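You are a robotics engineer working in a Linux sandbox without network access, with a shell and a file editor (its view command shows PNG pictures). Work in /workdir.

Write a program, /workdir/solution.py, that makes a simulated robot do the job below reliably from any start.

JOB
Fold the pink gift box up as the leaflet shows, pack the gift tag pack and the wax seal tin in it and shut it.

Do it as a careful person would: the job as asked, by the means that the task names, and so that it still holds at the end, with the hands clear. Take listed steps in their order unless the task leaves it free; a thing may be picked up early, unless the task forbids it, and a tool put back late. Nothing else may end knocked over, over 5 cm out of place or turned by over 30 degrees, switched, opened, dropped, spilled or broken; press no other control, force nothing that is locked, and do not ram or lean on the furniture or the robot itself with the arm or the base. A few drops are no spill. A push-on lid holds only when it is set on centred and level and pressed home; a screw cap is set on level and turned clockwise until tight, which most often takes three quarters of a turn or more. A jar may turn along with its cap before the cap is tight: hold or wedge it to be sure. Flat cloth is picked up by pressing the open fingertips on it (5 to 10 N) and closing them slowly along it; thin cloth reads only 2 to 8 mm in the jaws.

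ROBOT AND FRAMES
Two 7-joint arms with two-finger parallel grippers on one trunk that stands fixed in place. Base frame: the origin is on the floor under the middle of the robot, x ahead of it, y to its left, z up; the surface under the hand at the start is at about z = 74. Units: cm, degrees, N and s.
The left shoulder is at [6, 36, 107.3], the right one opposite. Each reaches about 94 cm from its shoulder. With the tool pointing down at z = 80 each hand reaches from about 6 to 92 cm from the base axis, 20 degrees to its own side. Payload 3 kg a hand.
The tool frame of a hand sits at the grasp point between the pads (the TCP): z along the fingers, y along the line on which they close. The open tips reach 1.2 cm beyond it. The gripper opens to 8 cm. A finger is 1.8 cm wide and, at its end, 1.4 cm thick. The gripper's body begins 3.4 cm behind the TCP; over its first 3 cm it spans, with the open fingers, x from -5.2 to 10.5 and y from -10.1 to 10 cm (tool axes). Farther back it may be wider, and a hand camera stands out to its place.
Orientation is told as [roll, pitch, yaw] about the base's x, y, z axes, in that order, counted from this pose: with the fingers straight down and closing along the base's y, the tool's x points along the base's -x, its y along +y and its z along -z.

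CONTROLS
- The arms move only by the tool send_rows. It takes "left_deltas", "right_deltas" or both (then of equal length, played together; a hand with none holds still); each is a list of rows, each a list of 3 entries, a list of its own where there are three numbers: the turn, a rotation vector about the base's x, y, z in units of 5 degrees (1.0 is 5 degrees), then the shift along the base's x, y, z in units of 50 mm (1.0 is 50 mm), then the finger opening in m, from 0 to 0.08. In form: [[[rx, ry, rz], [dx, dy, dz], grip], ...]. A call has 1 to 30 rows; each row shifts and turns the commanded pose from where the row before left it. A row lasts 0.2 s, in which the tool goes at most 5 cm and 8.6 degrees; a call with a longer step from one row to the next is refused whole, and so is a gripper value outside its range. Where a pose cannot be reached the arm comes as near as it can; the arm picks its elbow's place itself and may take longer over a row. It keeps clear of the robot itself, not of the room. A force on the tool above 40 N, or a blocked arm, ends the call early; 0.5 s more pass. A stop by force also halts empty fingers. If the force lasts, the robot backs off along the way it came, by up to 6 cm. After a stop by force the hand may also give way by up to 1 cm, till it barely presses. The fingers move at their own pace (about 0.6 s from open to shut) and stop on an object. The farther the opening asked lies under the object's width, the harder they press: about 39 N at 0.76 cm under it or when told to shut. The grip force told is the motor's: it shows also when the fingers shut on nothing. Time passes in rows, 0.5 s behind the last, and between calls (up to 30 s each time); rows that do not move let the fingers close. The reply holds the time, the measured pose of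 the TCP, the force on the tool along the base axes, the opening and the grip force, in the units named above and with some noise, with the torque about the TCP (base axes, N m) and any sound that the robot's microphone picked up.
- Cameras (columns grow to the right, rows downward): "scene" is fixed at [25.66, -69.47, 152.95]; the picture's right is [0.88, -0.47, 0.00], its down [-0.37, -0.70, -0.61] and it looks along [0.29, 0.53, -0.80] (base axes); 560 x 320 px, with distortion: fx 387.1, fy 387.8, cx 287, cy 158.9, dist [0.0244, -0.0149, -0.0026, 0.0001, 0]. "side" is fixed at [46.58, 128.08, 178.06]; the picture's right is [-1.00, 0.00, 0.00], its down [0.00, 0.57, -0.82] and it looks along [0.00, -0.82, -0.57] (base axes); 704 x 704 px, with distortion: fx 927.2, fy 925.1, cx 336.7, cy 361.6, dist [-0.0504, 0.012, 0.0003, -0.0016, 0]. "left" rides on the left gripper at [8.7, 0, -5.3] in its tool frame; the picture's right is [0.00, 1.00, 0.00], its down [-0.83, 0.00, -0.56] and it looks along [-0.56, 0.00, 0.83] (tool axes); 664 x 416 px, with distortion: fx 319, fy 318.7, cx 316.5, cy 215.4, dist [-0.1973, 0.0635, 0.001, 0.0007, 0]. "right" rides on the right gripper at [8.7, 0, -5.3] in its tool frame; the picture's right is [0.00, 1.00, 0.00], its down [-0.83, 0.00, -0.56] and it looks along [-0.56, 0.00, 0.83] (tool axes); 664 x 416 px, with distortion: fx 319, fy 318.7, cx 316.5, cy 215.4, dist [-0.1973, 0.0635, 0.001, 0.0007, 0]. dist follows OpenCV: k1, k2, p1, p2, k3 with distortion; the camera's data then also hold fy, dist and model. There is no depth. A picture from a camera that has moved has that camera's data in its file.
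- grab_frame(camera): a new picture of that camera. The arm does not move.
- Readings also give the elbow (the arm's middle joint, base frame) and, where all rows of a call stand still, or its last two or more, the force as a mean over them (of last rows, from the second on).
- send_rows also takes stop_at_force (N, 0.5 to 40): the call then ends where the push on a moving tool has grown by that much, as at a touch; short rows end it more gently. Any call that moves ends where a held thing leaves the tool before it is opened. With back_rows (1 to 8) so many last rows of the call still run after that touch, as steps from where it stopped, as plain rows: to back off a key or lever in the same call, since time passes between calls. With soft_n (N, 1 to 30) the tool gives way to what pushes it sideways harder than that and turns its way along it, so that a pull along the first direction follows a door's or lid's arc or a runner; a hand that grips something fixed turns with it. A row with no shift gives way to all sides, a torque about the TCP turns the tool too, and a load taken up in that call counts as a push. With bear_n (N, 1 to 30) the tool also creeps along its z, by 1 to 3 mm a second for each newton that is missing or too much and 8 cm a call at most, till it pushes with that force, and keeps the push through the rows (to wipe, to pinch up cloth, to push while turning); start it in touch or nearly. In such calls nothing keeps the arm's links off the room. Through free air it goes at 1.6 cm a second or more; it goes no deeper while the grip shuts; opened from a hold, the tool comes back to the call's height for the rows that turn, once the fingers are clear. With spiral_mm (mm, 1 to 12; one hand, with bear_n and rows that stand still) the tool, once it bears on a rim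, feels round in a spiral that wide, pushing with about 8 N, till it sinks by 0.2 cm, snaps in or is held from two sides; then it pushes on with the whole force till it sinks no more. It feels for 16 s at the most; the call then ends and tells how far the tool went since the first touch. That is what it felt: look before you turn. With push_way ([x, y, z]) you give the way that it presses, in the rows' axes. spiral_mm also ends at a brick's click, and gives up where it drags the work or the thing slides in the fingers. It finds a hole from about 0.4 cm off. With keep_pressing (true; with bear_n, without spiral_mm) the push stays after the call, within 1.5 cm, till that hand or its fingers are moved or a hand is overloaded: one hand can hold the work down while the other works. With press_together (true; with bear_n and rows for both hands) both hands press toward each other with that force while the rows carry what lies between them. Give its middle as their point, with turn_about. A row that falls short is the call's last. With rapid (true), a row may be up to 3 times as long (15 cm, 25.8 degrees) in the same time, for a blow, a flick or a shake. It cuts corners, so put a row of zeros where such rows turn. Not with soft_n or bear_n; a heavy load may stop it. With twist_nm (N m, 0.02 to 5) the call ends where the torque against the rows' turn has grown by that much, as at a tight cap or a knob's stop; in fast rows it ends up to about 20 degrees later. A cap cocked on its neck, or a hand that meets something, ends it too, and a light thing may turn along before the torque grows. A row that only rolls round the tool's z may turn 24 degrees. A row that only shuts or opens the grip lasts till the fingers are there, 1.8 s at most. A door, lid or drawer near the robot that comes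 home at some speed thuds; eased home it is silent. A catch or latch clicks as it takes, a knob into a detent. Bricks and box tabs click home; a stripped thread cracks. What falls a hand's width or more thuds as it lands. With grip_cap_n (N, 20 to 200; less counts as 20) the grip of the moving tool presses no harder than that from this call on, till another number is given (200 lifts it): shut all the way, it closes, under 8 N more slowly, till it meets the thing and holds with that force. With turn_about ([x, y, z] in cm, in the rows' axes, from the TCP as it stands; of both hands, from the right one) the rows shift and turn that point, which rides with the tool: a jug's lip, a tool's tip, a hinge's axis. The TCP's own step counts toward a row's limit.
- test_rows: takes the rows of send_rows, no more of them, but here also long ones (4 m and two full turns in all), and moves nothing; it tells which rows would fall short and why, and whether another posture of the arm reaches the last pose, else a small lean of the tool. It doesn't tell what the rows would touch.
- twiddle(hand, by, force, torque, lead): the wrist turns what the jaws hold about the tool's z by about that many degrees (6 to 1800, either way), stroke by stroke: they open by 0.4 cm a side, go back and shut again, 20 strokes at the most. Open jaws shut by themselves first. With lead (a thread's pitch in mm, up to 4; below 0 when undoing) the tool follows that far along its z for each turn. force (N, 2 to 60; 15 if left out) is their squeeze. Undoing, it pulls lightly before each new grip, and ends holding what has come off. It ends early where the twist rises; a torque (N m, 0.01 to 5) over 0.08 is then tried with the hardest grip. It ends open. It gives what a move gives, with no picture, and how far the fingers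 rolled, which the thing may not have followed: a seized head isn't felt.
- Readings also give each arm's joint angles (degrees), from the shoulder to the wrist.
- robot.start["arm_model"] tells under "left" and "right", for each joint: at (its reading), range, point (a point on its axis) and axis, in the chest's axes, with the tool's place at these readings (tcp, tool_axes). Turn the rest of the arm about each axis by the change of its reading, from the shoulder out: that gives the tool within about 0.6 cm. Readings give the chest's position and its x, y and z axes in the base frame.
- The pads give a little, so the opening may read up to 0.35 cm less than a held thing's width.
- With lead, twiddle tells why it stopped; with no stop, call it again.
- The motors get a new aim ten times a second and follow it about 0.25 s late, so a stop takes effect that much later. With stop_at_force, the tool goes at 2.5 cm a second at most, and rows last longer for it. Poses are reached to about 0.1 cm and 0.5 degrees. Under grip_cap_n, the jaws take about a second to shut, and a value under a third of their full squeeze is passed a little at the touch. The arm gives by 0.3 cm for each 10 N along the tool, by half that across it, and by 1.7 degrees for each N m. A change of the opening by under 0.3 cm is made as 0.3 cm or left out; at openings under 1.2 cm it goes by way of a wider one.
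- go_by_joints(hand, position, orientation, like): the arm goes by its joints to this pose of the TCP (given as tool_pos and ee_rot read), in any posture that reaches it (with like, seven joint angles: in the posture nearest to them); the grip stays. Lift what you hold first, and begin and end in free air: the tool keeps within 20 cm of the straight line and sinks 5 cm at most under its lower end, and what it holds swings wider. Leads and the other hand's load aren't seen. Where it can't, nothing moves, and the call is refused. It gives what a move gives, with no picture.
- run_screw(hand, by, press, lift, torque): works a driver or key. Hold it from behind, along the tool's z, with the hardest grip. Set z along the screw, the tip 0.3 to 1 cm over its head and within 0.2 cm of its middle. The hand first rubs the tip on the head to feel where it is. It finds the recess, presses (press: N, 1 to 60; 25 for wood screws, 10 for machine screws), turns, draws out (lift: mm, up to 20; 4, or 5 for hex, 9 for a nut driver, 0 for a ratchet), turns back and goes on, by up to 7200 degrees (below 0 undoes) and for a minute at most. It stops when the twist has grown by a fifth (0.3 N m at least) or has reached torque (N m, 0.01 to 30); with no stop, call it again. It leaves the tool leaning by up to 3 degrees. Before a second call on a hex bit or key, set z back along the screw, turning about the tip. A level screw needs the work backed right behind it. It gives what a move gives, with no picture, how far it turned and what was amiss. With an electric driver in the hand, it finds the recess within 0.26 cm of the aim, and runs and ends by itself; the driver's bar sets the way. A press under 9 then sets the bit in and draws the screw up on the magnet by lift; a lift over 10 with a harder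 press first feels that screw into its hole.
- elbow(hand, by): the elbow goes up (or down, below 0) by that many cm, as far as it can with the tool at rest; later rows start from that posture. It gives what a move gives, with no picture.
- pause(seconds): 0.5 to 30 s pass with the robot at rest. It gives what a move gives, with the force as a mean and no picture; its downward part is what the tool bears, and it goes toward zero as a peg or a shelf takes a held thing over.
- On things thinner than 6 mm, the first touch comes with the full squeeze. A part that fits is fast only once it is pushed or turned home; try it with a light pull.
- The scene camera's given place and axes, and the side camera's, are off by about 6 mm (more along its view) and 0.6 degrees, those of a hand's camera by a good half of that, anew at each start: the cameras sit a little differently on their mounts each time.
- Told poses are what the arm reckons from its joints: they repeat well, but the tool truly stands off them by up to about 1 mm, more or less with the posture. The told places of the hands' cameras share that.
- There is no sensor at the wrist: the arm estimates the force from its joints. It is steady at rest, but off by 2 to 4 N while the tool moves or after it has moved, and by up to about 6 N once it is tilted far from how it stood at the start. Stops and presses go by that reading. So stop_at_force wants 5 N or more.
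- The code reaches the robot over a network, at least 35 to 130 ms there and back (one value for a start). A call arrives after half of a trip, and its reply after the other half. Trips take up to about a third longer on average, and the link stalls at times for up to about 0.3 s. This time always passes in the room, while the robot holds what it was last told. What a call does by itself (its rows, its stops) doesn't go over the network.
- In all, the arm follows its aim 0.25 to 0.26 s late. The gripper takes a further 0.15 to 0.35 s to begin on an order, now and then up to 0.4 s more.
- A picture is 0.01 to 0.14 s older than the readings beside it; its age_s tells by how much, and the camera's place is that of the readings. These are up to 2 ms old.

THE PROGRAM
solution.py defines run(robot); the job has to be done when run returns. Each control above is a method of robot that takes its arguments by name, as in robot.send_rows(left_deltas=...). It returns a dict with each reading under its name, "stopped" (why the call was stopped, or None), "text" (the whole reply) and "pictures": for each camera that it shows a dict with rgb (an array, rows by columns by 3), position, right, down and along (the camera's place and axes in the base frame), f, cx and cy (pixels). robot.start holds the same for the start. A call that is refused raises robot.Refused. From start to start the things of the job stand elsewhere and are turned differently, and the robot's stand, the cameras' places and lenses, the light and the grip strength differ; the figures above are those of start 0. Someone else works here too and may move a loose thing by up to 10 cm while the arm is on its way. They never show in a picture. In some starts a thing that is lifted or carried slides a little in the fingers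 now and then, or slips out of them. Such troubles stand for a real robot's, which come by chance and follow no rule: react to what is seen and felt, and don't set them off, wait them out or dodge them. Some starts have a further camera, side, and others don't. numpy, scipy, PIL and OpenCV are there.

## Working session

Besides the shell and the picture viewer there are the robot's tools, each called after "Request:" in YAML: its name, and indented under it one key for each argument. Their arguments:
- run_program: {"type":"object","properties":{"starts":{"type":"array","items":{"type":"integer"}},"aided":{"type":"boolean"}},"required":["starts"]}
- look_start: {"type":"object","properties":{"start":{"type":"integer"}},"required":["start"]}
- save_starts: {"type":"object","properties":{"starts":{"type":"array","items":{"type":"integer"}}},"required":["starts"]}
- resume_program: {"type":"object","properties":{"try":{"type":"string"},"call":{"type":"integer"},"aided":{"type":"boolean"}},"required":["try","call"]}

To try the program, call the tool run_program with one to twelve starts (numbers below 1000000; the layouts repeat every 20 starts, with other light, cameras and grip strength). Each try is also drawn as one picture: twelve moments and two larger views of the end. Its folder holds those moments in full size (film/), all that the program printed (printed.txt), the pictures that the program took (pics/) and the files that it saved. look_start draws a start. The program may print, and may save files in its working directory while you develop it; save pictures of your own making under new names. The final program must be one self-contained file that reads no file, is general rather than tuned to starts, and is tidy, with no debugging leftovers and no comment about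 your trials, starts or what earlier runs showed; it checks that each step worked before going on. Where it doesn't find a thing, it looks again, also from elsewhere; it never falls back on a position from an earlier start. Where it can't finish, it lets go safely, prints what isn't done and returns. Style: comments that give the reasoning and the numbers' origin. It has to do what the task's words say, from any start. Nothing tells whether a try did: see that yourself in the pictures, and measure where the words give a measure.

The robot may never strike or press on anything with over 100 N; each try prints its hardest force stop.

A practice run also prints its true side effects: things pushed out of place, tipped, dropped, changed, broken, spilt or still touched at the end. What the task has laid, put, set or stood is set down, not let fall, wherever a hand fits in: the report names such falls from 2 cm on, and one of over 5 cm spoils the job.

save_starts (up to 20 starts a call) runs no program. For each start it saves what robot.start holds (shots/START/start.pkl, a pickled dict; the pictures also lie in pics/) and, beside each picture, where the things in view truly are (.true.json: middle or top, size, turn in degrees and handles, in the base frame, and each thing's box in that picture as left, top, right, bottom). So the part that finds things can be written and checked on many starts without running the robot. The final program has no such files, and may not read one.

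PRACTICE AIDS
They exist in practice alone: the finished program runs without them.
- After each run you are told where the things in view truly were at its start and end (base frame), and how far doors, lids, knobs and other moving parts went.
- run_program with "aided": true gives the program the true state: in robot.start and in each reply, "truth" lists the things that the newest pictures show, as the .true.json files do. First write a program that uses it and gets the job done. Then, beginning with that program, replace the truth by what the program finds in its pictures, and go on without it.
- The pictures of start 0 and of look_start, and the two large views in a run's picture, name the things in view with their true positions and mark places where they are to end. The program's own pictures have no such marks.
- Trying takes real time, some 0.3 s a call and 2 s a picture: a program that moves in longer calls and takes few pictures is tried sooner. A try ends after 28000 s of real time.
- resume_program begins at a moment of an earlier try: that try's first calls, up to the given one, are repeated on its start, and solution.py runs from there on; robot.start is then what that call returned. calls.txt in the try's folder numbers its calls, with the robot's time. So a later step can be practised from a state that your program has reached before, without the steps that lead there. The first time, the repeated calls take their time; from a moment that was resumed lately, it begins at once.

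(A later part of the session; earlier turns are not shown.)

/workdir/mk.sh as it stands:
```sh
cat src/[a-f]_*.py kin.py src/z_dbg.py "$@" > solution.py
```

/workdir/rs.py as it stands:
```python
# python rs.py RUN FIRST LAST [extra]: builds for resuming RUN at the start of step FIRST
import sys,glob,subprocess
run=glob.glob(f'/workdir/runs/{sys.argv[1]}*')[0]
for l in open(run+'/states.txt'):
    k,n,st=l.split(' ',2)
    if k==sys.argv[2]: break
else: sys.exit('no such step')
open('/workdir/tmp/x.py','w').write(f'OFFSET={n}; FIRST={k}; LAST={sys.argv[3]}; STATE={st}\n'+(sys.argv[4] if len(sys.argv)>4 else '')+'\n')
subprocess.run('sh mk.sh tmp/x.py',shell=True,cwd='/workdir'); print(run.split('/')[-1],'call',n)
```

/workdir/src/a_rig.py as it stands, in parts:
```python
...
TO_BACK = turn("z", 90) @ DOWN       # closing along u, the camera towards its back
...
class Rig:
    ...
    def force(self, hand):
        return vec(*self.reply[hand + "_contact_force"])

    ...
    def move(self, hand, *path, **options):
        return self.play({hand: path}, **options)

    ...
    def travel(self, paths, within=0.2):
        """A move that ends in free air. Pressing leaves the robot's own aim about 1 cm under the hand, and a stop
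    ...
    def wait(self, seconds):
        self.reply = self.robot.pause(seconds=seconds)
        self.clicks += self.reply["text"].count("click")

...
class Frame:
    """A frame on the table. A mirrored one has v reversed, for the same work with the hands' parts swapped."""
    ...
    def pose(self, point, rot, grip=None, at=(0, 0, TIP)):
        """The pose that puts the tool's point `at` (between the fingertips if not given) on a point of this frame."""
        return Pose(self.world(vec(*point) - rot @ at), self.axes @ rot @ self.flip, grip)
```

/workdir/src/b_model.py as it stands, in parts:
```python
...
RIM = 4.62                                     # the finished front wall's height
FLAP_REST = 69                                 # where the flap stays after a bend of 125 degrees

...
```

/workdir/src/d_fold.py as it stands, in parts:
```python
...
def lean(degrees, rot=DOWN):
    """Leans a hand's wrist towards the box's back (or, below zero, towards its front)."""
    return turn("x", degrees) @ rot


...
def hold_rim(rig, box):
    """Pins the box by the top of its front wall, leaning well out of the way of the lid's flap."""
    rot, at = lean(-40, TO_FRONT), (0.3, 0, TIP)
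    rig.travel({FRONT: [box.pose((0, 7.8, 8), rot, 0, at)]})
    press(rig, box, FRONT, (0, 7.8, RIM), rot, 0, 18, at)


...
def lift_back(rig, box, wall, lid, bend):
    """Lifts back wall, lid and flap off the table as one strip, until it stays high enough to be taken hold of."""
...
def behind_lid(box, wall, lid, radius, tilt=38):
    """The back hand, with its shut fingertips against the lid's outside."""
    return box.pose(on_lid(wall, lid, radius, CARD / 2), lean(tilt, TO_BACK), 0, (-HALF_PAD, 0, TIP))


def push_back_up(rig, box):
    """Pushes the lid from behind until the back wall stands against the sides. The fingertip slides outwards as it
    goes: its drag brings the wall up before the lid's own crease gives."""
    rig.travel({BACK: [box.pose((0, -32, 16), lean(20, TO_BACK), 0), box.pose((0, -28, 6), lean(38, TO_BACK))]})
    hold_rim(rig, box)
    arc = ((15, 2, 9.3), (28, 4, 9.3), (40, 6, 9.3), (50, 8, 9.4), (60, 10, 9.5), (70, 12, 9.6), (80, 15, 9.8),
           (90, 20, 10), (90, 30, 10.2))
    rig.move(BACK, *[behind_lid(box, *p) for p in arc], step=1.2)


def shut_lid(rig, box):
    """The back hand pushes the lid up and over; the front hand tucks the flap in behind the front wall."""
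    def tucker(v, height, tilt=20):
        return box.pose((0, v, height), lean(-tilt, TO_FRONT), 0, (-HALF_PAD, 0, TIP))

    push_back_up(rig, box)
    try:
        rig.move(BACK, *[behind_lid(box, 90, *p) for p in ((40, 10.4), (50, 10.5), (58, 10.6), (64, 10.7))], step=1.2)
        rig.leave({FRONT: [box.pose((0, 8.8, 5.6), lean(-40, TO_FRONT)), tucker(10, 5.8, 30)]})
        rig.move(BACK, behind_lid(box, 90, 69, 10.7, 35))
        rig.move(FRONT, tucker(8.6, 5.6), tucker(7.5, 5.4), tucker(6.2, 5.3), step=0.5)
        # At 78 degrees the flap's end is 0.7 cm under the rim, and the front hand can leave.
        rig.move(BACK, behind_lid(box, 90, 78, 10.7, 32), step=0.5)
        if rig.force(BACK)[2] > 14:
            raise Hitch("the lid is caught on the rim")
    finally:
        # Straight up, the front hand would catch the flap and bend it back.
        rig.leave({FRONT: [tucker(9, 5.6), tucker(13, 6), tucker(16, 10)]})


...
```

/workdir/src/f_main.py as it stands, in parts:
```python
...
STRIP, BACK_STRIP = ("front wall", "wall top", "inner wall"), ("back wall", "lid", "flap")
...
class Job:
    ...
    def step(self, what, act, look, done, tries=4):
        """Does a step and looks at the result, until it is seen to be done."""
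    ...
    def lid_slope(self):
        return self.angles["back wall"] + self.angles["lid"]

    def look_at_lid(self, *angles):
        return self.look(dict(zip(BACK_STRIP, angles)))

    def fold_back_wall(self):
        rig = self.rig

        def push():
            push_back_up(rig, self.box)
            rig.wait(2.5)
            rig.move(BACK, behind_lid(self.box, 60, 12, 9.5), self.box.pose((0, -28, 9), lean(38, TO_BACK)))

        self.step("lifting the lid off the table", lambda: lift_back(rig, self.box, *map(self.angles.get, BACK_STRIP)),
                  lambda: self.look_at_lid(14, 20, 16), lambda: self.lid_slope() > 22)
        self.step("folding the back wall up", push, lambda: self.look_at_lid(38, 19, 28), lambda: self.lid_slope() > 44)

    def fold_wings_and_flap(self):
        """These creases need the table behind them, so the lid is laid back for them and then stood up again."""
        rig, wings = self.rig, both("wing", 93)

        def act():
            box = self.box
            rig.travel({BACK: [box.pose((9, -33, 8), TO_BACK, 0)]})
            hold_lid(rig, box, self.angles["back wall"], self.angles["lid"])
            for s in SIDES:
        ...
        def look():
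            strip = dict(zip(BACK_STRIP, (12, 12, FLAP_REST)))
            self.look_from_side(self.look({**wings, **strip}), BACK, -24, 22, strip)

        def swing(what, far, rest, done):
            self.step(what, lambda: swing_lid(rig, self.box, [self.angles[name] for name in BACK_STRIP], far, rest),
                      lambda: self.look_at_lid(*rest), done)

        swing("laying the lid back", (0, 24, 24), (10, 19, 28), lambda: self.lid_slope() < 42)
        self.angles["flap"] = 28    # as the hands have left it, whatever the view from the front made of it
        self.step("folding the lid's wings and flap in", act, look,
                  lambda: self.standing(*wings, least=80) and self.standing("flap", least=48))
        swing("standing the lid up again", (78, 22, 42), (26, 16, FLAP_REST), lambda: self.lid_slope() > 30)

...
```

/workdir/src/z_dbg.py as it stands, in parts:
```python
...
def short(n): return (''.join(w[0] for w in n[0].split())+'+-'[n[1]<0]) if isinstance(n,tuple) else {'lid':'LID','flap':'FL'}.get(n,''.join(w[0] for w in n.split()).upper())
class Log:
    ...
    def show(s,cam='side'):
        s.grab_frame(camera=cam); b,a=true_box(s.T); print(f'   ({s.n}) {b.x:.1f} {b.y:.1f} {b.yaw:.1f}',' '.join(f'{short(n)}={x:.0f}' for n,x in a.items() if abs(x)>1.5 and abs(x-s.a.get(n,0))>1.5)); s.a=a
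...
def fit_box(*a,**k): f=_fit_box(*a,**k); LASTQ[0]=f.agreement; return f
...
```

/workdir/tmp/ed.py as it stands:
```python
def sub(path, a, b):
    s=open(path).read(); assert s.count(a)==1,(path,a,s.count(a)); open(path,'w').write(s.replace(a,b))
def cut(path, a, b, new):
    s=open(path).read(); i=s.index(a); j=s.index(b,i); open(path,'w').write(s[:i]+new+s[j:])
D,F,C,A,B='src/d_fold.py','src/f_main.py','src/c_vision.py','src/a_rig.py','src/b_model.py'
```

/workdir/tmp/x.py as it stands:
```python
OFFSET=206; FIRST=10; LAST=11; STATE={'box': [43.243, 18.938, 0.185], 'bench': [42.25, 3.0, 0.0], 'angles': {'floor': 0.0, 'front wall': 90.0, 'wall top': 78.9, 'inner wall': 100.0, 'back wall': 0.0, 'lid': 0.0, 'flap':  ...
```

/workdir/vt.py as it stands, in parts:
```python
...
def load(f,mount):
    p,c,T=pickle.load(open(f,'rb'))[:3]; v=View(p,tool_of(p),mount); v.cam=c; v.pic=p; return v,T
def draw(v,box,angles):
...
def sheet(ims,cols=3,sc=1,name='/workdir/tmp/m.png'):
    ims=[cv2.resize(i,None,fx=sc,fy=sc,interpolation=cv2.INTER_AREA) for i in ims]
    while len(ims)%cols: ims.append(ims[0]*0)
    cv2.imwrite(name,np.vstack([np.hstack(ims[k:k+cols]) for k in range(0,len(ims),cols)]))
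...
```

```bash
cd /workdir && rm -rf old/src_ctx8 && cp -r src old/src_ctx8 && python - <<'E'
exec(open('tmp/ed.py').read())
cut(D,'def push_back_up','def shut_lid','''def push_back_up(rig, box, *lead_in):
    """Pushes the lid from behind until the back wall stands against the sides; the way is given as the two creases'
    angles and the fingertip's radius. It slides outwards at the end: its drag brings the wall up before the lid."""
    rig.travel({BACK: [box.pose((0, -32, 16), lean(20, TO_BACK), 0), box.pose((0, -28, 6), lean(38, TO_BACK))]})
    hold_rim(rig, box)
    arc = *lead_in, (60, 10, 9.5), (70, 12, 9.6), (80, 15, 9.8), (90, 20, 10), (90, 30, 10.2)
    rig.move(BACK, *[behind_lid(box, *p) for p in arc], step=1.2)


def stand_back_wall(rig, box, wall, lid):
    """While the flap is unfolded the palm would meet its edge and jam, so the fingertip starts under the flap."""
    push_back_up(rig, box, (wall - 3, lid - 3, 15.3), (30, 22, 14.5), (48, 20, 13))
    rig.wait(2.5)
    rig.move(BACK, behind_lid(box, 60, 12, 9.5), box.pose((0, -28, 9), lean(38, TO_BACK)))


''')
sub(D,'''    push_back_up(rig, box)
    try:''','''    push_back_up(rig, box, (15, 2, 9.3), (28, 4, 9.3), (40, 6, 9.3), (50, 8, 9.4))
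    try:''')
cut(F,'    def fold_back_wall','    def fold_wings_and_flap','''    def fold_back_wall(self):
        rig, angles = self.rig, lambda: map(self.angles.get, BACK_STRIP)
        self.step("lifting the lid off the table", lambda: lift_back(rig, self.box, *angles()),
                  lambda: self.look_at_lid(14, 20, 16), lambda: self.lid_slope() > 22)
        self.step("folding the back wall up", lambda: stand_back_wall(rig, self.box, *list(angles())[:2]),
                  lambda: self.look_at_lid(38, 19, 28), lambda: self.lid_slope() > 44)

''')
E
cat > tmp/t10.py <<'E'
def push_back_up(rig, box, *lead_in):
    rig.travel({BACK: [box.pose((0, -32, 16), lean(20, TO_BACK), 0), box.pose((0, -28, 6), lean(38, TO_BACK))]})
    hold_rim(rig, box); rig.robot.show('right')
    arc = *lead_in, (60, 10, 9.5), (70, 12, 9.6), (80, 15, 9.8), (90, 20, 10), (90, 30, 10.2)
    for p in arc:
        rig.move(BACK, behind_lid(box, *p), step=1.2); print(np.round(p), rig.force(BACK), rig.force(FRONT), end=''); rig.robot.show('left')
E
python rs.py 083_start116 10 10 "$(cat tmp/t10.py)"; ls runs/083_start116/pics | grep -c side
```

```text
083_start116 call 202
2
```

```bash
cd /workdir && sed -i "s/show('right')/show()/; s/show('left')/show()/" tmp/t10.py && python rs.py 083_start116 10 10 "$(cat tmp/t10.py)"
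```

```text
083_start116 call 202
```

Request:
resume_program:
  try: "083_start116"
  call: 202
  aided: true

```text
start 116: the program ran to its end; ended at 416 s after 51 calls; force stops 0; side effects: none; picture: runs/084_start116/film.png
truly, at the start (base frame, cm): pink gift box middle [48.4, -22.3, 74.1], turned -178.0 degrees; gift tag pack middle [39.9, 14.1, 74.8], turned 163.0 degrees; pink gift box inside top [48.4, -22.5, 74.3], turned -178.0 degrees; wax seal tin middle [51.6, 13.7, 74.8], turned -76.0 degrees; iron type holder middle [64.0, 4.0, 75.0], turned -90.0 degrees; pink gift box back wall middle [48.7, -32.1, 74.1], turned to -0.0 degrees (shut 90.0, open 0.0); pink gift box right back ear middle [38.4, -32.3, 74.1], turned to 0.0 degrees (shut 90.0, open 0.0); pink gift box lid middle [48.9, -41.4, 74.1], turned to 0.0 degrees (shut 90.0, open 0.0); pink gift box right lid wing middle [39.6, -42.0, 74.1], turned to 0.0 degrees (shut 90.0, open 0.0); pink gift box left back ear middle [58.9, -31.8, 74.1], turned to 0.0 degrees (shut 90.0, open 0.0); pink gift box right side middle [38.1, -22.6, 74.1], turned to 0.0 degrees (shut 90.0, open 0.0); pink gift box left lid wing middle [58.2, -41.5, 74.1], turned to 0.0 degrees (shut 90.0, open 0.0); pink gift box left side middle [58.7, -22.0, 74.1], turned to 0.0 degrees (shut 90.0, open 0.0); pink gift box lid flap middle [49.1, -50.3, 74.1], turned to 0.0 degrees (shut 90.0, open 0.0); roller handle middle [64.0, -46.1, 76.5], turned -90.0 degrees; pink gift box front wall middle [48.1, -12.5, 74.1], turned to -0.0 degrees (shut 90.0, open 0.0)
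truly, at the end (base frame, cm): pink gift box middle [43.2, 19.0, 74.1], turned -179.0 degrees; gift tag pack middle [42.1, 40.9, 74.8], turned -90.0 degrees; pink gift box inside top [43.2, 18.8, 74.3], turned -179.0 degrees; wax seal tin middle [54.0, 39.0, 74.8], turned -75.0 degrees; pink gift box wall top middle [43.1, 26.3, 78.5], turned to 79.2 degrees (shut 90.0, open 0.0); pink gift box lid flap middle [43.5, -0.3, 89.2], turned to 15.9 degrees (shut 90.0, open 0.0); pink gift box inner wall middle [43.1, 26.0, 76.5], turned to 99.7 degrees (shut 90.0, open 0.0); pink gift box front wall middle [43.1, 26.7, 76.3], turned to 89.4 degrees (shut 90.0, open 0.0); pink gift box right side middle [35.0, 18.9, 76.3], turned to 88.6 degrees (shut 90.0, open 0.0); pink gift box left side middle [51.4, 19.1, 76.3], turned to 89.6 degrees (shut 90.0, open 0.0); pink gift box lid middle [43.4, 3.6, 81.4], turned to 47.2 degrees (shut 90.0, open 0.0); pink gift box left lid wing middle [52.7, 3.6, 81.6], turned to 0.3 degrees (shut 90.0, open 0.0); pink gift box right lid wing middle [34.1, 3.4, 81.6], turned to 0.3 degrees (shut 90.0, open 0.0); pink gift box right back ear middle [37.5, 11.6, 76.3], turned to 89.5 degrees (shut 90.0, open 0.0); pink gift box left back ear middle [49.0, 11.6, 76.3], turned to 87.4 degrees (shut 90.0, open 0.0); pink gift box back wall middle [43.3, 9.2, 74.6], turned to 13.1 degrees (shut 90.0, open 0.0)
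truly, parts that move: pink gift box back wall turns from 90 (shut) to 0 (open) degrees: -0 at the start, -0.6 to 42.7 on the way, 13.1 at the end; pink gift box right back ear turns from 90 (shut) to 0 (open) degrees: 0 at the start, -46.8 to 158.5 on the way, 89.5 at the end; pink gift box lid turns from 90 (shut) to 0 (open) degrees: 0 at the start, -0.1 to 92.2 on the way, 47.2 at the end; pink gift box right lid wing turns from 90 (shut) to 0 (open) degrees: 0 at the start, 0 to 0.3 on the way, 0.3 at the end; pink gift box left back ear turns from 90 (shut) to 0 (open) degrees: 0 at the start, -33.8 to 155.5 on the way, 87.4 at the end; pink gift box right side turns from 90 (shut) to 0 (open) degrees: 0 at the start, -0.1 to 151.3 on the way, 88.6 at the end; pink gift box left lid wing turns from 90 (shut) to 0 (open) degrees: 0 at the start, 0 to 0.3 on the way, 0.3 at the end; pink gift box left side turns from 90 (shut) to 0 (open) degrees: 0 at the start, 0 to 148.2 on the way, 89.6 at the end
== 10 fold_back_wall
[227|388] 43.2 19.0 0.7 q1.00 err -0.03 0.03 0.1 BW=11/0 LID=23/17 FL=16/16
   (232) 43.2 19.0 0.6 s+=90 s-=89 fe+=90 fe-=90 be+=87 be-=90 FL=16 FW=90 WT=79 IW=100 LID=17
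[ 8. 20. 15.] [ 0.8 -3.   0.2] [-2.2  2.2 18.5]   (234) 43.2 19.0 0.6 
[30. 22. 14.] [ 1.3 -2.1 -0.2] [-2.4  2.5 18. ]   (236) 43.2 19.0 0.6 LID=25
[48 20 13] [ 0.  -4.9  4. ] [-2.2  2.4 18.2]   (238) 43.2 19.0 0.6 BW=21 LID=53
[60. 10. 10.] [ 1.1 -1.6 -1. ] [-2.5  2.8 17.7]   (240) 43.2 19.0 0.6 LID=63
[70. 12. 10.] [ 1.8 -2.2  0.1] [-2.7  2.4 17.6]   (242) 43.2 19.0 0.6 BW=26 LID=68
[80. 15. 10.] [ 1.  -2.2  0.5] [-1.8  2.6 17.3]   (244) 43.2 19.0 0.6 BW=30 LID=78
[90 20 10] [ 1.9 -2.8  1.2] [-1.6  2.5 17.1]   (246) 43.2 19.0 0.6 BW=36 LID=86
[90. 30. 10.] [ 1.6 -1.4 -0.1] [-1.6  2.5 16.8]   (248) 43.2 19.0 0.6 LID=92
[253|416] 43.2 19.0 0.7 q0.93 err 0.02 -0.01 0.1 BW=29/36 LID=24/47 FL=28/16
DONE 28.694843214772614 24.331811394747955
```

```bash
cd /workdir && cat > tmp/t10.py <<'E'
def push_back_up(rig, box, *lead_in):
    rig.travel({BACK: [box.pose((0, -32, 16), lean(20, TO_BACK), 0), box.pose((0, -29, 4), lean(38, TO_BACK))]})
    hold_rim(rig, box); rig.robot.show()
    arc = (15, 2, 9.3), (28, 4, 9.3), (40, 6, 9.3), (50, 8, 9.4), (60, 10, 9.5), (70, 12, 9.6), (80, 15, 9.8), (90, 20, 10), (90, 30, 10.2)
    for v in (-26,-24,-22):
        rig.move(BACK, box.pose((0, v, 4), lean(38, TO_BACK)), step=1.2); print(v, rig.force(BACK), rig.force(FRONT), end=''); rig.robot.show()
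    for p in arc:
        rig.move(BACK, behind_lid(box, *p), step=1.2); print(np.round(p), rig.force(BACK), rig.force(FRONT), end=''); rig.robot.show()
E
python rs.py 083_start116 10 10 "$(cat tmp/t10.py)"
```

```text
083_start116 call 202
```

Request:
resume_program:
  try: "083_start116"
  call: 202
  aided: true

```text
start 116: the program ran to its end; ended at 420 s after 58 calls; force stops 0; side effects: none; picture: runs/085_start116/film.png
truly, at the start (base frame, cm): pink gift box middle [48.4, -22.3, 74.1], turned -178.0 degrees; gift tag pack middle [39.9, 14.1, 74.8], turned 163.0 degrees; pink gift box inside top [48.4, -22.5, 74.3], turned -178.0 degrees; wax seal tin middle [51.6, 13.7, 74.8], turned -76.0 degrees; iron type holder middle [64.0, 4.0, 75.0], turned -90.0 degrees; pink gift box back wall middle [48.7, -32.1, 74.1], turned to -0.0 degrees (shut 90.0, open 0.0); pink gift box right back ear middle [38.4, -32.3, 74.1], turned to 0.0 degrees (shut 90.0, open 0.0); pink gift box lid middle [48.9, -41.4, 74.1], turned to 0.0 degrees (shut 90.0, open 0.0); pink gift box right lid wing middle [39.6, -42.0, 74.1], turned to 0.0 degrees (shut 90.0, open 0.0); pink gift box left back ear middle [58.9, -31.8, 74.1], turned to 0.0 degrees (shut 90.0, open 0.0); pink gift box right side middle [38.1, -22.6, 74.1], turned to 0.0 degrees (shut 90.0, open 0.0); pink gift box left lid wing middle [58.2, -41.5, 74.1], turned to 0.0 degrees (shut 90.0, open 0.0); pink gift box left side middle [58.7, -22.0, 74.1], turned to 0.0 degrees (shut 90.0, open 0.0); pink gift box lid flap middle [49.1, -50.3, 74.1], turned to 0.0 degrees (shut 90.0, open 0.0); roller handle middle [64.0, -46.1, 76.5], turned -90.0 degrees; pink gift box front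 wall middle [48.1, -12.5, 74.1], turned to -0.0 degrees (shut 90.0, open 0.0)
truly, at the end (base frame, cm): pink gift box middle [43.2, 18.9, 74.1], turned -179.0 degrees; gift tag pack middle [42.1, 40.9, 74.8], turned -90.0 degrees; pink gift box inside top [43.2, 18.8, 74.3], turned -179.0 degrees; wax seal tin middle [54.0, 39.0, 74.8], turned -75.0 degrees; pink gift box wall top middle [43.1, 26.3, 78.5], turned to 79.1 degrees (shut 90.0, open 0.0); pink gift box lid flap middle [43.5, -0.2, 90.6], turned to 16.8 degrees (shut 90.0, open 0.0); pink gift box inner wall middle [43.1, 25.9, 76.5], turned to 99.8 degrees (shut 90.0, open 0.0); pink gift box front wall middle [43.1, 26.6, 76.3], turned to 89.4 degrees (shut 90.0, open 0.0); pink gift box right side middle [35.0, 18.8, 76.3], turned to 88.6 degrees (shut 90.0, open 0.0); pink gift box left side middle [51.4, 19.0, 76.3], turned to 89.6 degrees (shut 90.0, open 0.0); pink gift box lid middle [43.5, 4.1, 82.9], turned to 18.8 degrees (shut 90.0, open 0.0); pink gift box left lid wing middle [52.8, 4.1, 83.1], turned to 0.3 degrees (shut 90.0, open 0.0); pink gift box right lid wing middle [34.1, 3.8, 83.1], turned to 0.3 degrees (shut 90.0, open 0.0); pink gift box right back ear middle [37.6, 11.5, 76.3], turned to 89.5 degrees (shut 90.0, open 0.0); pink gift box left back ear middle [49.1, 11.6, 76.3], turned to 87.4 degrees (shut 90.0, open 0.0); pink gift box back wall middle [43.4, 9.6, 75.5], turned to 38.9 degrees (shut 90.0, open 0.0)
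truly, parts that move: pink gift box back wall turns from 90 (shut) to 0 (open) degrees: -0 at the start, -0.1 to 84.7 on the way, 38.9 at the end; pink gift box right back ear turns from 90 (shut) to 0 (open) degrees: 0 at the start, 0 to 89.6 on the way, 89.5 at the end; pink gift box lid turns from 90 (shut) to 0 (open) degrees: 0 at the start, 0 to 41.1 on the way, 18.8 at the end; pink gift box right lid wing turns from 90 (shut) to 0 (open) degrees: 0 at the start, 0 to 0.3 on the way, 0.3 at the end; pink gift box left back ear turns from 90 (shut) to 0 (open) degrees: 0 at the start, 0 to 87.4 on the way, 87.4 at the end; pink gift box right side turns from 90 (shut) to 0 (open) degrees: 0 at the start, 0 to 88.6 on the way, 88.6 at the end; pink gift box left lid wing turns from 90 (shut) to 0 (open) degrees: 0 at the start, 0 to 0.3 on the way, 0.3 at the end; pink gift box left side turns from 90 (shut) to 0 (open) degrees: 0 at the start, 0 to 89.7 on the way, 89.6 at the end
== 10 fold_back_wall
[226|389] 43.2 19.0 0.8 q0.99 err -0.01 0.00 0.2 BW=11/0 LID=24/18 FL=16/17
   (231) 43.2 19.0 0.6 s+=90 s-=89 fe+=90 fe-=90 be+=87 be-=90 FL=17 FW=90 WT=79 IW=100 LID=18
-26 [ 1.8 -1.4  0.3] [-1.5  0.3 17.5]   (233) 43.2 19.0 0.6 
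-24 [ 1.2 -2.8 -0.4] [-0.4  0.5 16.7]   (235) 43.2 19.0 0.6 BW=20 LID=20
-22 [ 1.4 -2.4 -0.4] [ 0.4  0.1 16.7]   (237) 43.2 19.0 0.6 LID=26
[15.  2.  9.] [ 1.4 -3.1  0.3] [-0.4  1.2 20.6]   (239) 43.2 19.0 0.6 
[28.  4.  9.] [ 0.8 -1.5 -1.4] [-0.8  1.7 16.4]   (241) 43.2 19.0 0.6 BW=28 LID=26
[40.  6.  9.] [ 1.7 -1.7 -0.1] [-0.7  0.9 14.6]   (243) 43.2 19.0 0.6 BW=33 LID=31
[50.  8.  9.] [ 1.2 -2.5 -0.1] [-1.5  0.7 16.6]   (245) 43.2 19.0 0.6 BW=36 LID=34
[60. 10. 10.] [ 1.9 -3.2  0.5] [ 1.   1.3 19.8]   (247) 43.2 19.0 0.6 BW=41 LID=38
[70. 12. 10.] [ 1.5 -1.8  0.1] [-0.3  1.5 17.3]   (249) 43.2 19.0 0.6 BW=49 LID=39
[80. 15. 10.] [ 2.1 -1.8 -0.4] [ 0.   0.9 17.2]   (251) 43.2 19.0 0.6 BW=62
[90 20 10] [ 2.4 -2.5  0.7] [ 0.5  0.7 17. ]   (253) 43.2 19.0 0.6 BW=76
[90. 30. 10.] [ 1.4 -1.6  0.5] [-0.4  1.7 16.8]   (255) 43.3 19.0 0.6 BW=84
[260|419] 43.2 18.9 0.9 q0.99 err 0.02 0.04 -0.1 BW=37/84 LID=21/19 FL=28/17
DONE 36.520050776656326 21.244462098686704
```

```bash
cd /workdir && cp old/src_ctx8/* src/ 2>/dev/null; python - <<'E'
exec(open('tmp/ed.py').read())
cut(D,'def push_back_up','    hold_rim(rig, box)\n    arc','''def push_back_up(rig, box):
    """Pushes the lid from behind until the back wall stands against the sides. The fingertip slides outwards as it
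    goes: its drag brings the wall up before the lid's own crease gives. The hand comes in as low as its camera
    allows, so that the palm passes under the flap's edge; head on, that edge would jam."""
    rig.travel({BACK: [box.pose((0, -32, 16), lean(20, TO_BACK), 0), box.pose((0, -29, 4), lean(38, TO_BACK))]})
''')
sub(F,'self.look_at_lid(14, 20, 16)','self.look_at_lid(16, 18, FLAP_LIFTED)')
sub(F,'''lambda: self.look_at_lid(38, 19, 28), lambda: self.lid_slope() > 44)''','''lambda: self.look_at_lid(38, 19, FLAP_LIFTED),
                  lambda: self.lid_slope() > 44)''')
sub(F,'''(0, 24, 24), (10, 19, 28), lambda''','''(0, 24, 24), (10, 19, FLAP_LIFTED), lambda''')
sub(F,'''self.angles["flap"] = 28 ''','''self.angles["flap"] = FLAP_LIFTED ''')
sub(B,'''FLAP_REST = 69                                 # where the flap stays after a bend of 125 degrees''','''FLAP_LIFTED, FLAP_REST = 17, 69                # where the flap stays after bends of 35 and of 125 degrees''')
E
awk 'length>120 {print FILENAME": "FNR}' src/[a-f]_*.py; grep -n "BACK_SHOULDER" src/*.py | wc -l
cat > tmp/t10.py <<'E'
_hl=hold_lid
def hold_lid(rig,*a): rig.robot.show(); _hl(rig,*a); rig.robot.show()
_fo=fold_over
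def fold_over(rig,*a): _fo(rig,*a); rig.robot.show()
_pb=push_back_up
def push_back_up(rig,*a): rig.robot.show(); _pb(rig,*a); print(rig.force(BACK),end=''); rig.robot.show()
E
python rs.py 083_start116 10 13 "$(cat tmp/t10.py)"
```

```text
2
083_start116 call 202
```

Request:
resume_program:
  try: "083_start116"
  call: 202
  aided: true

```text
start 116: the program ran to its end; ended at 626 s after 158 calls; force stops 0; side effects: none; picture: runs/086_start116/film.png
truly, at the start (base frame, cm): pink gift box middle [48.4, -22.3, 74.1], turned -178.0 degrees; gift tag pack middle [39.9, 14.1, 74.8], turned 163.0 degrees; pink gift box inside top [48.4, -22.5, 74.3], turned -178.0 degrees; wax seal tin middle [51.6, 13.7, 74.8], turned -76.0 degrees; iron type holder middle [64.0, 4.0, 75.0], turned -90.0 degrees; pink gift box back wall middle [48.7, -32.1, 74.1], turned to -0.0 degrees (shut 90.0, open 0.0); pink gift box right back ear middle [38.4, -32.3, 74.1], turned to 0.0 degrees (shut 90.0, open 0.0); pink gift box lid middle [48.9, -41.4, 74.1], turned to 0.0 degrees (shut 90.0, open 0.0); pink gift box right lid wing middle [39.6, -42.0, 74.1], turned to 0.0 degrees (shut 90.0, open 0.0); pink gift box left back ear middle [58.9, -31.8, 74.1], turned to 0.0 degrees (shut 90.0, open 0.0); pink gift box right side middle [38.1, -22.6, 74.1], turned to 0.0 degrees (shut 90.0, open 0.0); pink gift box left lid wing middle [58.2, -41.5, 74.1], turned to 0.0 degrees (shut 90.0, open 0.0); pink gift box left side middle [58.7, -22.0, 74.1], turned to 0.0 degrees (shut 90.0, open 0.0); pink gift box lid flap middle [49.1, -50.3, 74.1], turned to 0.0 degrees (shut 90.0, open 0.0); roller handle middle [64.0, -46.1, 76.5], turned -90.0 degrees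; pink gift box front wall middle [48.1, -12.5, 74.1], turned to -0.0 degrees (shut 90.0, open 0.0)
truly, at the end (base frame, cm): pink gift box middle [43.3, 17.9, 74.1], turned -178.0 degrees; gift tag pack middle [43.5, 14.7, 75.1], turned -88.0 degrees; pink gift box inside top [43.3, 17.7, 74.3], turned -178.0 degrees; wax seal tin middle [43.1, 20.9, 75.1], turned -119.0 degrees; pink gift box lid middle [43.3, 17.2, 78.4], turned to 93.4 degrees (shut 90.0, open 0.0); pink gift box right lid wing middle [35.7, 17.2, 76.7], turned to 91.8 degrees (shut 90.0, open 0.0); pink gift box right side middle [35.1, 17.7, 76.3], turned to 89.2 degrees (shut 90.0, open 0.0); pink gift box wall top middle [43.1, 25.2, 78.5], turned to 78.4 degrees (shut 90.0, open 0.0); pink gift box right front ear middle [37.7, 25.1, 76.3], turned to 89.5 degrees (shut 90.0, open 0.0); pink gift box right back ear middle [37.8, 10.4, 76.3], turned to 89.3 degrees (shut 90.0, open 0.0); pink gift box lid flap middle [43.1, 24.4, 76.6], turned to 86.1 degrees (shut 90.0, open 0.0); pink gift box inner wall middle [43.1, 24.9, 76.5], turned to 100.4 degrees (shut 90.0, open 0.0); pink gift box front wall middle [43.1, 25.6, 76.3], turned to 89.4 degrees (shut 90.0, open 0.0); pink gift box back wall middle [43.5, 10.1, 76.3], turned to 87.1 degrees (shut 90.0, open 0.0); pink gift box left lid wing middle [51.0, 17.7, 76.8], turned to 92.5 degrees (shut 90.0, open 0.0); pink gift box left back ear middle [49.3, 10.7, 76.3], turned to 89.3 degrees (shut 90.0, open 0.0)
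truly, parts that move: pink gift box back wall turns from 90 (shut) to 0 (open) degrees: -0 at the start, -0.1 to 90.6 on the way, 87.1 at the end; pink gift box right back ear turns from 90 (shut) to 0 (open) degrees: 0 at the start, 0 to 90.1 on the way, 89.3 at the end; pink gift box lid turns from 90 (shut) to 0 (open) degrees: 0 at the start, 0 to 93.4 on the way, 93.4 at the end; pink gift box right lid wing turns from 90 (shut) to 0 (open) degrees: 0 at the start, -0.1 to 161.4 on the way, 91.8 at the end; pink gift box left back ear turns from 90 (shut) to 0 (open) degrees: 0 at the start, 0 to 89.3 on the way, 89.3 at the end; pink gift box right side turns from 90 (shut) to 0 (open) degrees: 0 at the start, 0 to 89.2 on the way, 89.2 at the end; pink gift box left lid wing turns from 90 (shut) to 0 (open) degrees: 0 at the start, 0 to 162.5 on the way, 92.5 at the end; pink gift box left side turns from 90 (shut) to 0 (open) degrees: 0 at the start, 0 to 89.7 on the way, 89.4 at the end
== 10 fold_back_wall
   (204) 43.2 19.0 0.6 s+=90 s-=89 fe+=90 fe-=90 be+=87 be-=90 FW=89 WT=79 IW=100
   (209) 43.2 19.0 0.6 
[228|387] 43.1 19.1 0.9 q0.99 err 0.02 -0.02 -0.1 BW=11/-0 LID=23/16 FL=17/16
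   (229) 43.1 19.1 1.0 FL=16 LID=16
[ 1.2 -3.   1. ]   (235) 43.2 19.0 1.1 BW=85 LID=37
[240|411] 43.2 19.0 0.9 q0.99 err -0.03 0.02 -0.2 BW=37/85 LID=21/18 FL=17/15
== 11 fold_wings_and_flap
[254|438] 43.1 18.9 1.0 q0.99 err -0.06 -0.04 -0.2 BW=7/85 LID=25/16 FL=17/15
   (257) 43.2 18.9 1.1 LID=16
   (262) 43.1 18.2 1.2 BW=13 LID=10
   (273) 43.2 18.2 0.9 w+=93
   (286) 43.2 18.1 1.2 w-=92
   (293) 43.2 18.1 1.2 FL=69
[297|516] 43.2 18.6 1.3 q1.00 err 0.04 -0.02 0.2 w+=93/93 w-=91/92 BW=16/13 LID=9/13 FL=69/69
[299|521]side 43.2 18.6 1.4 q0.98 err -0.02 -0.02 0.3 BW=17/13 LID=7/13 FL=66/69
[313|546] 43.2 18.2 1.6 q0.98 err -0.08 0.02 -0.0 BW=27/13 LID=10/17 FL=69/67
== 12 pack_items
   316 pack 41.9 40.9 0 s0.85 err -0.2 -0.0
[325|566] 43.3 18.2 1.6 q0.98 err -0.03 0.02 -0.1 
   325 pack 43.4 14.9 0 s0.84 err -0.1 -0.2
   328 tin 54.0 39.1 0 s0.91 err 0.0 0.1
[337|583] 43.3 18.2 1.6 q0.99 err -0.02 0.02 -0.2 
   337 tin 43.1 20.9 0 s0.92 err -0.0 -0.1
== 13 shut_box
   (338) 43.3 18.2 1.7 FL=67 BW=23 LID=17
[ 1.1 -2.4  0.6]   (344) 43.3 18.2 1.7 BW=85 LID=37
[358|621] 43.3 17.9 1.7 q1.00 err 0.01 -0.00 -0.0 BW=85/87 LID=92/93
[360|626]side 43.3 17.9 1.6 q0.99 err 0.04 0.01 -0.1 LID=94/93
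DONE 85.26024064981219 94.0800326397027
```

```bash
cd /workdir && cat > tmp/v9.py <<'E'
exec(open('/workdir/vt.py').read())
ims=[]
for run,a,b in (('082_start109',352,354),('083_start115',351,353)):
    st=[l for l in open(f'/workdir/runs/{run}/states.txt') if l.startswith('13 ')][0]
    S=eval(st.split(' ',2)[2]); m=np.array(S['mounts']['left'])
    v1,_=load(f'/workdir/runs/{run}/v{a}.pkl',m); v2,_=load(f'/workdir/runs/{run}/v{b}.pkl',m)
    f=fit_box([v1],Frame(*S['box']),S['angles'],{"back wall":87,"lid":93})
    g=fit_box([v1,v2],f.box,f.angles,{"lid":93})
    print(run,{short(k):round(x) for k,x in g.angles.items()},g.agreement)
    ims+=[draw(v1,g.box,g.angles),draw(v2,g.box,g.angles)]
sheet(ims,2,0.8)
E
python tmp/v9.py
```

```text
082_start109 {'F': 0, 'FW': 88, 'WT': 78, 'IW': 100, 'BW': 87, 'LID': 93, 'FL': 69, 's+': 89, 'fe+': 89, 'be+': 89, 't+': 0, 'w+': 95, 's-': 90, 'fe-': 89, 'be-': 89, 't-': 0, 'w-': 93} 0.9827586206896551
083_start115 {'F': 0, 'FW': 88, 'WT': 78, 'IW': 100, 'BW': 86, 'LID': 93, 'FL': 69, 's+': 91, 'fe+': 89, 'be+': 89, 't+': 0, 'w+': 91, 's-': 88, 'fe-': 89, 'be-': 89, 't-': 0, 'w-': 90} 0.9900990099009901
```

View /workdir/tmp/m.png

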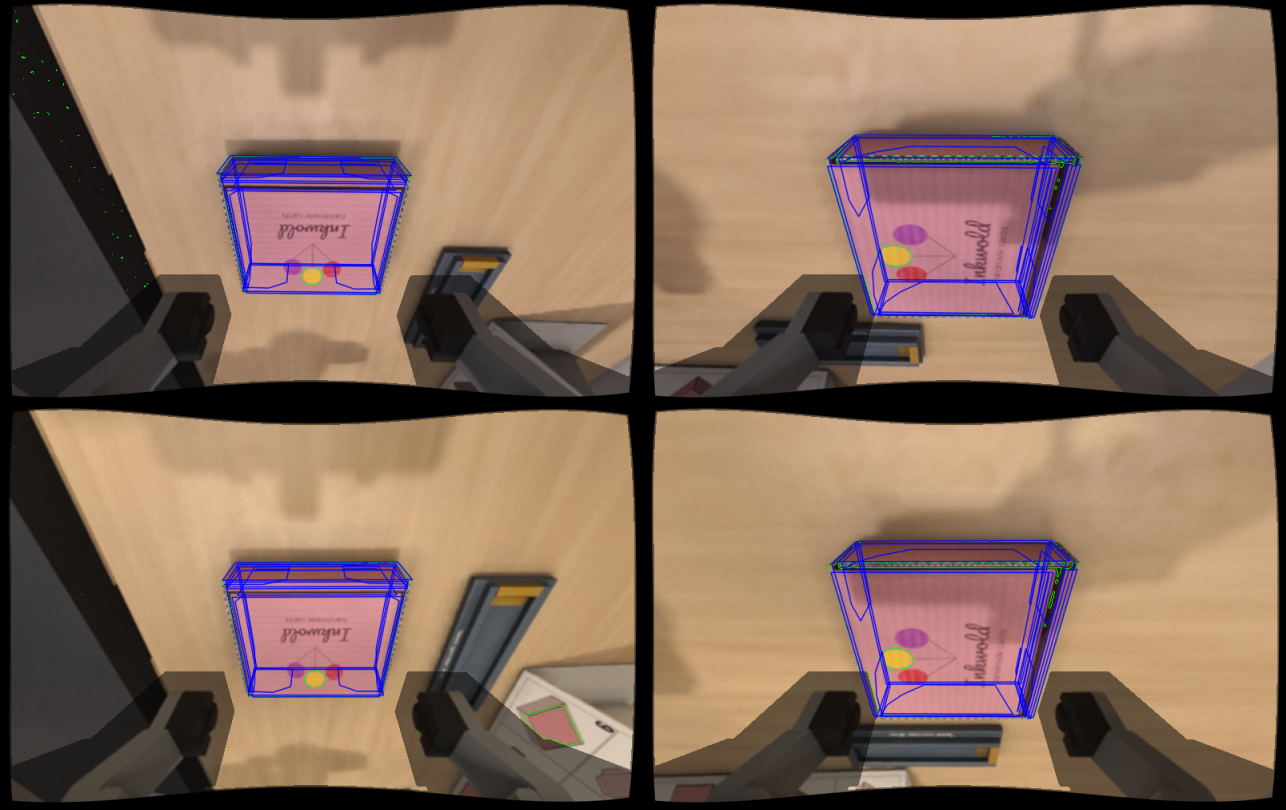

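```bash
cd /workdir && python - <<'E'
import glob
parts=[open(f).read().strip('\n') for f in sorted(glob.glob('src/[a-f]_*.py'))]
open('solution.py','w').write('\n\n\n'.join(parts)+'\n')
E
cp solution.py old/final_v1.py; python -m pyflakes solution.py 2>&1 | head; python -c "import solution; print('ok')"; wc -l solution.py; awk 'length>120' solution.py; grep -n "truth\|open(\|pickle\|debug\|start [0-9]" solution.py; sed -n '/def fold_back_wall/,/def pack_items/p' solution.py
```

```text
python3.13: No module named pyflakes
ok
1357 solution.py
    def fold_back_wall(self):
        rig = self.rig

        def push():
            push_back_up(rig, self.box)
            rig.wait(2.5)
            rig.move(BACK, behind_lid(self.box, 60, 12, 9.5), self.box.pose((0, -28, 9), lean(38, TO_BACK)))

        self.step("lifting the lid off the table", lambda: lift_back(rig, self.box, *map(self.angles.get, BACK_STRIP)),
                  lambda: self.look_at_lid(16, 18, FLAP_LIFTED), lambda: self.lid_slope() > 22)
        self.step("folding the back wall up", push, lambda: self.look_at_lid(38, 19, FLAP_LIFTED),
                  lambda: self.lid_slope() > 44)

    def fold_wings_and_flap(self):
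        """These creases need the table behind them, so the lid is laid back for them and then stood up again."""
        rig, wings = self.rig, both("wing", 93)

        def act():
            box = self.box
            rig.travel({BACK: [box.pose((9, -33, 8), TO_BACK, 0)]})
            hold_lid(rig, box, self.angles["back wall"], self.angles["lid"])
            for s in SIDES:
                if not self.standing(("wing", s), least=80):
                    wing, beside = Flap(box, (WING_U * s, -24.2), (s, 0), WING, TO_BACK), (9.5 * s, -27, 6.5)
                    rig.travel({BACK: [box.pose(beside, TO_BACK)]})
                    fold_over(rig, BACK, wing, self.angles["wing", s], 170)
                    rig.travel({BACK: [box.pose(beside, TO_BACK)]})
            # The flap is bent less, so that it springs against the front wall from inside and holds the lid.
            if not self.standing("flap", least=48):
                fold_over(rig, BACK, lid_flap(rig, box), self.angles["flap"], 125, 15)
            rig.travel({BACK: [box.pose((4.7, -35, 8), DOWN)]})

        def look():
            strip = dict(zip(BACK_STRIP, (12, 12, FLAP_REST)))
            self.look_from_side(self.look({**wings, **strip}), BACK, -24, 22, strip)

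        def swing(what, far, rest, done):
            self.step(what, lambda: swing_lid(rig, self.box, [self.angles[name] for name in BACK_STRIP], far, rest),
                      lambda: self.look_at_lid(*rest), done)

        swing("laying the lid back", (0, 24, 24), (10, 19, FLAP_LIFTED), lambda: self.lid_slope() < 42)
        self.angles["flap"] = FLAP_LIFTED    # as the hands have left it, whatever the view from the front made of it
        self.step("folding the lid's wings and flap in", act, look,
                  lambda: self.standing(*wings, least=80) and self.standing("flap", least=48))
        swing("standing the lid up again", (78, 22, 42), (26, 16, FLAP_REST), lambda: self.lid_slope() > 30)

    def pack_items(self):
```

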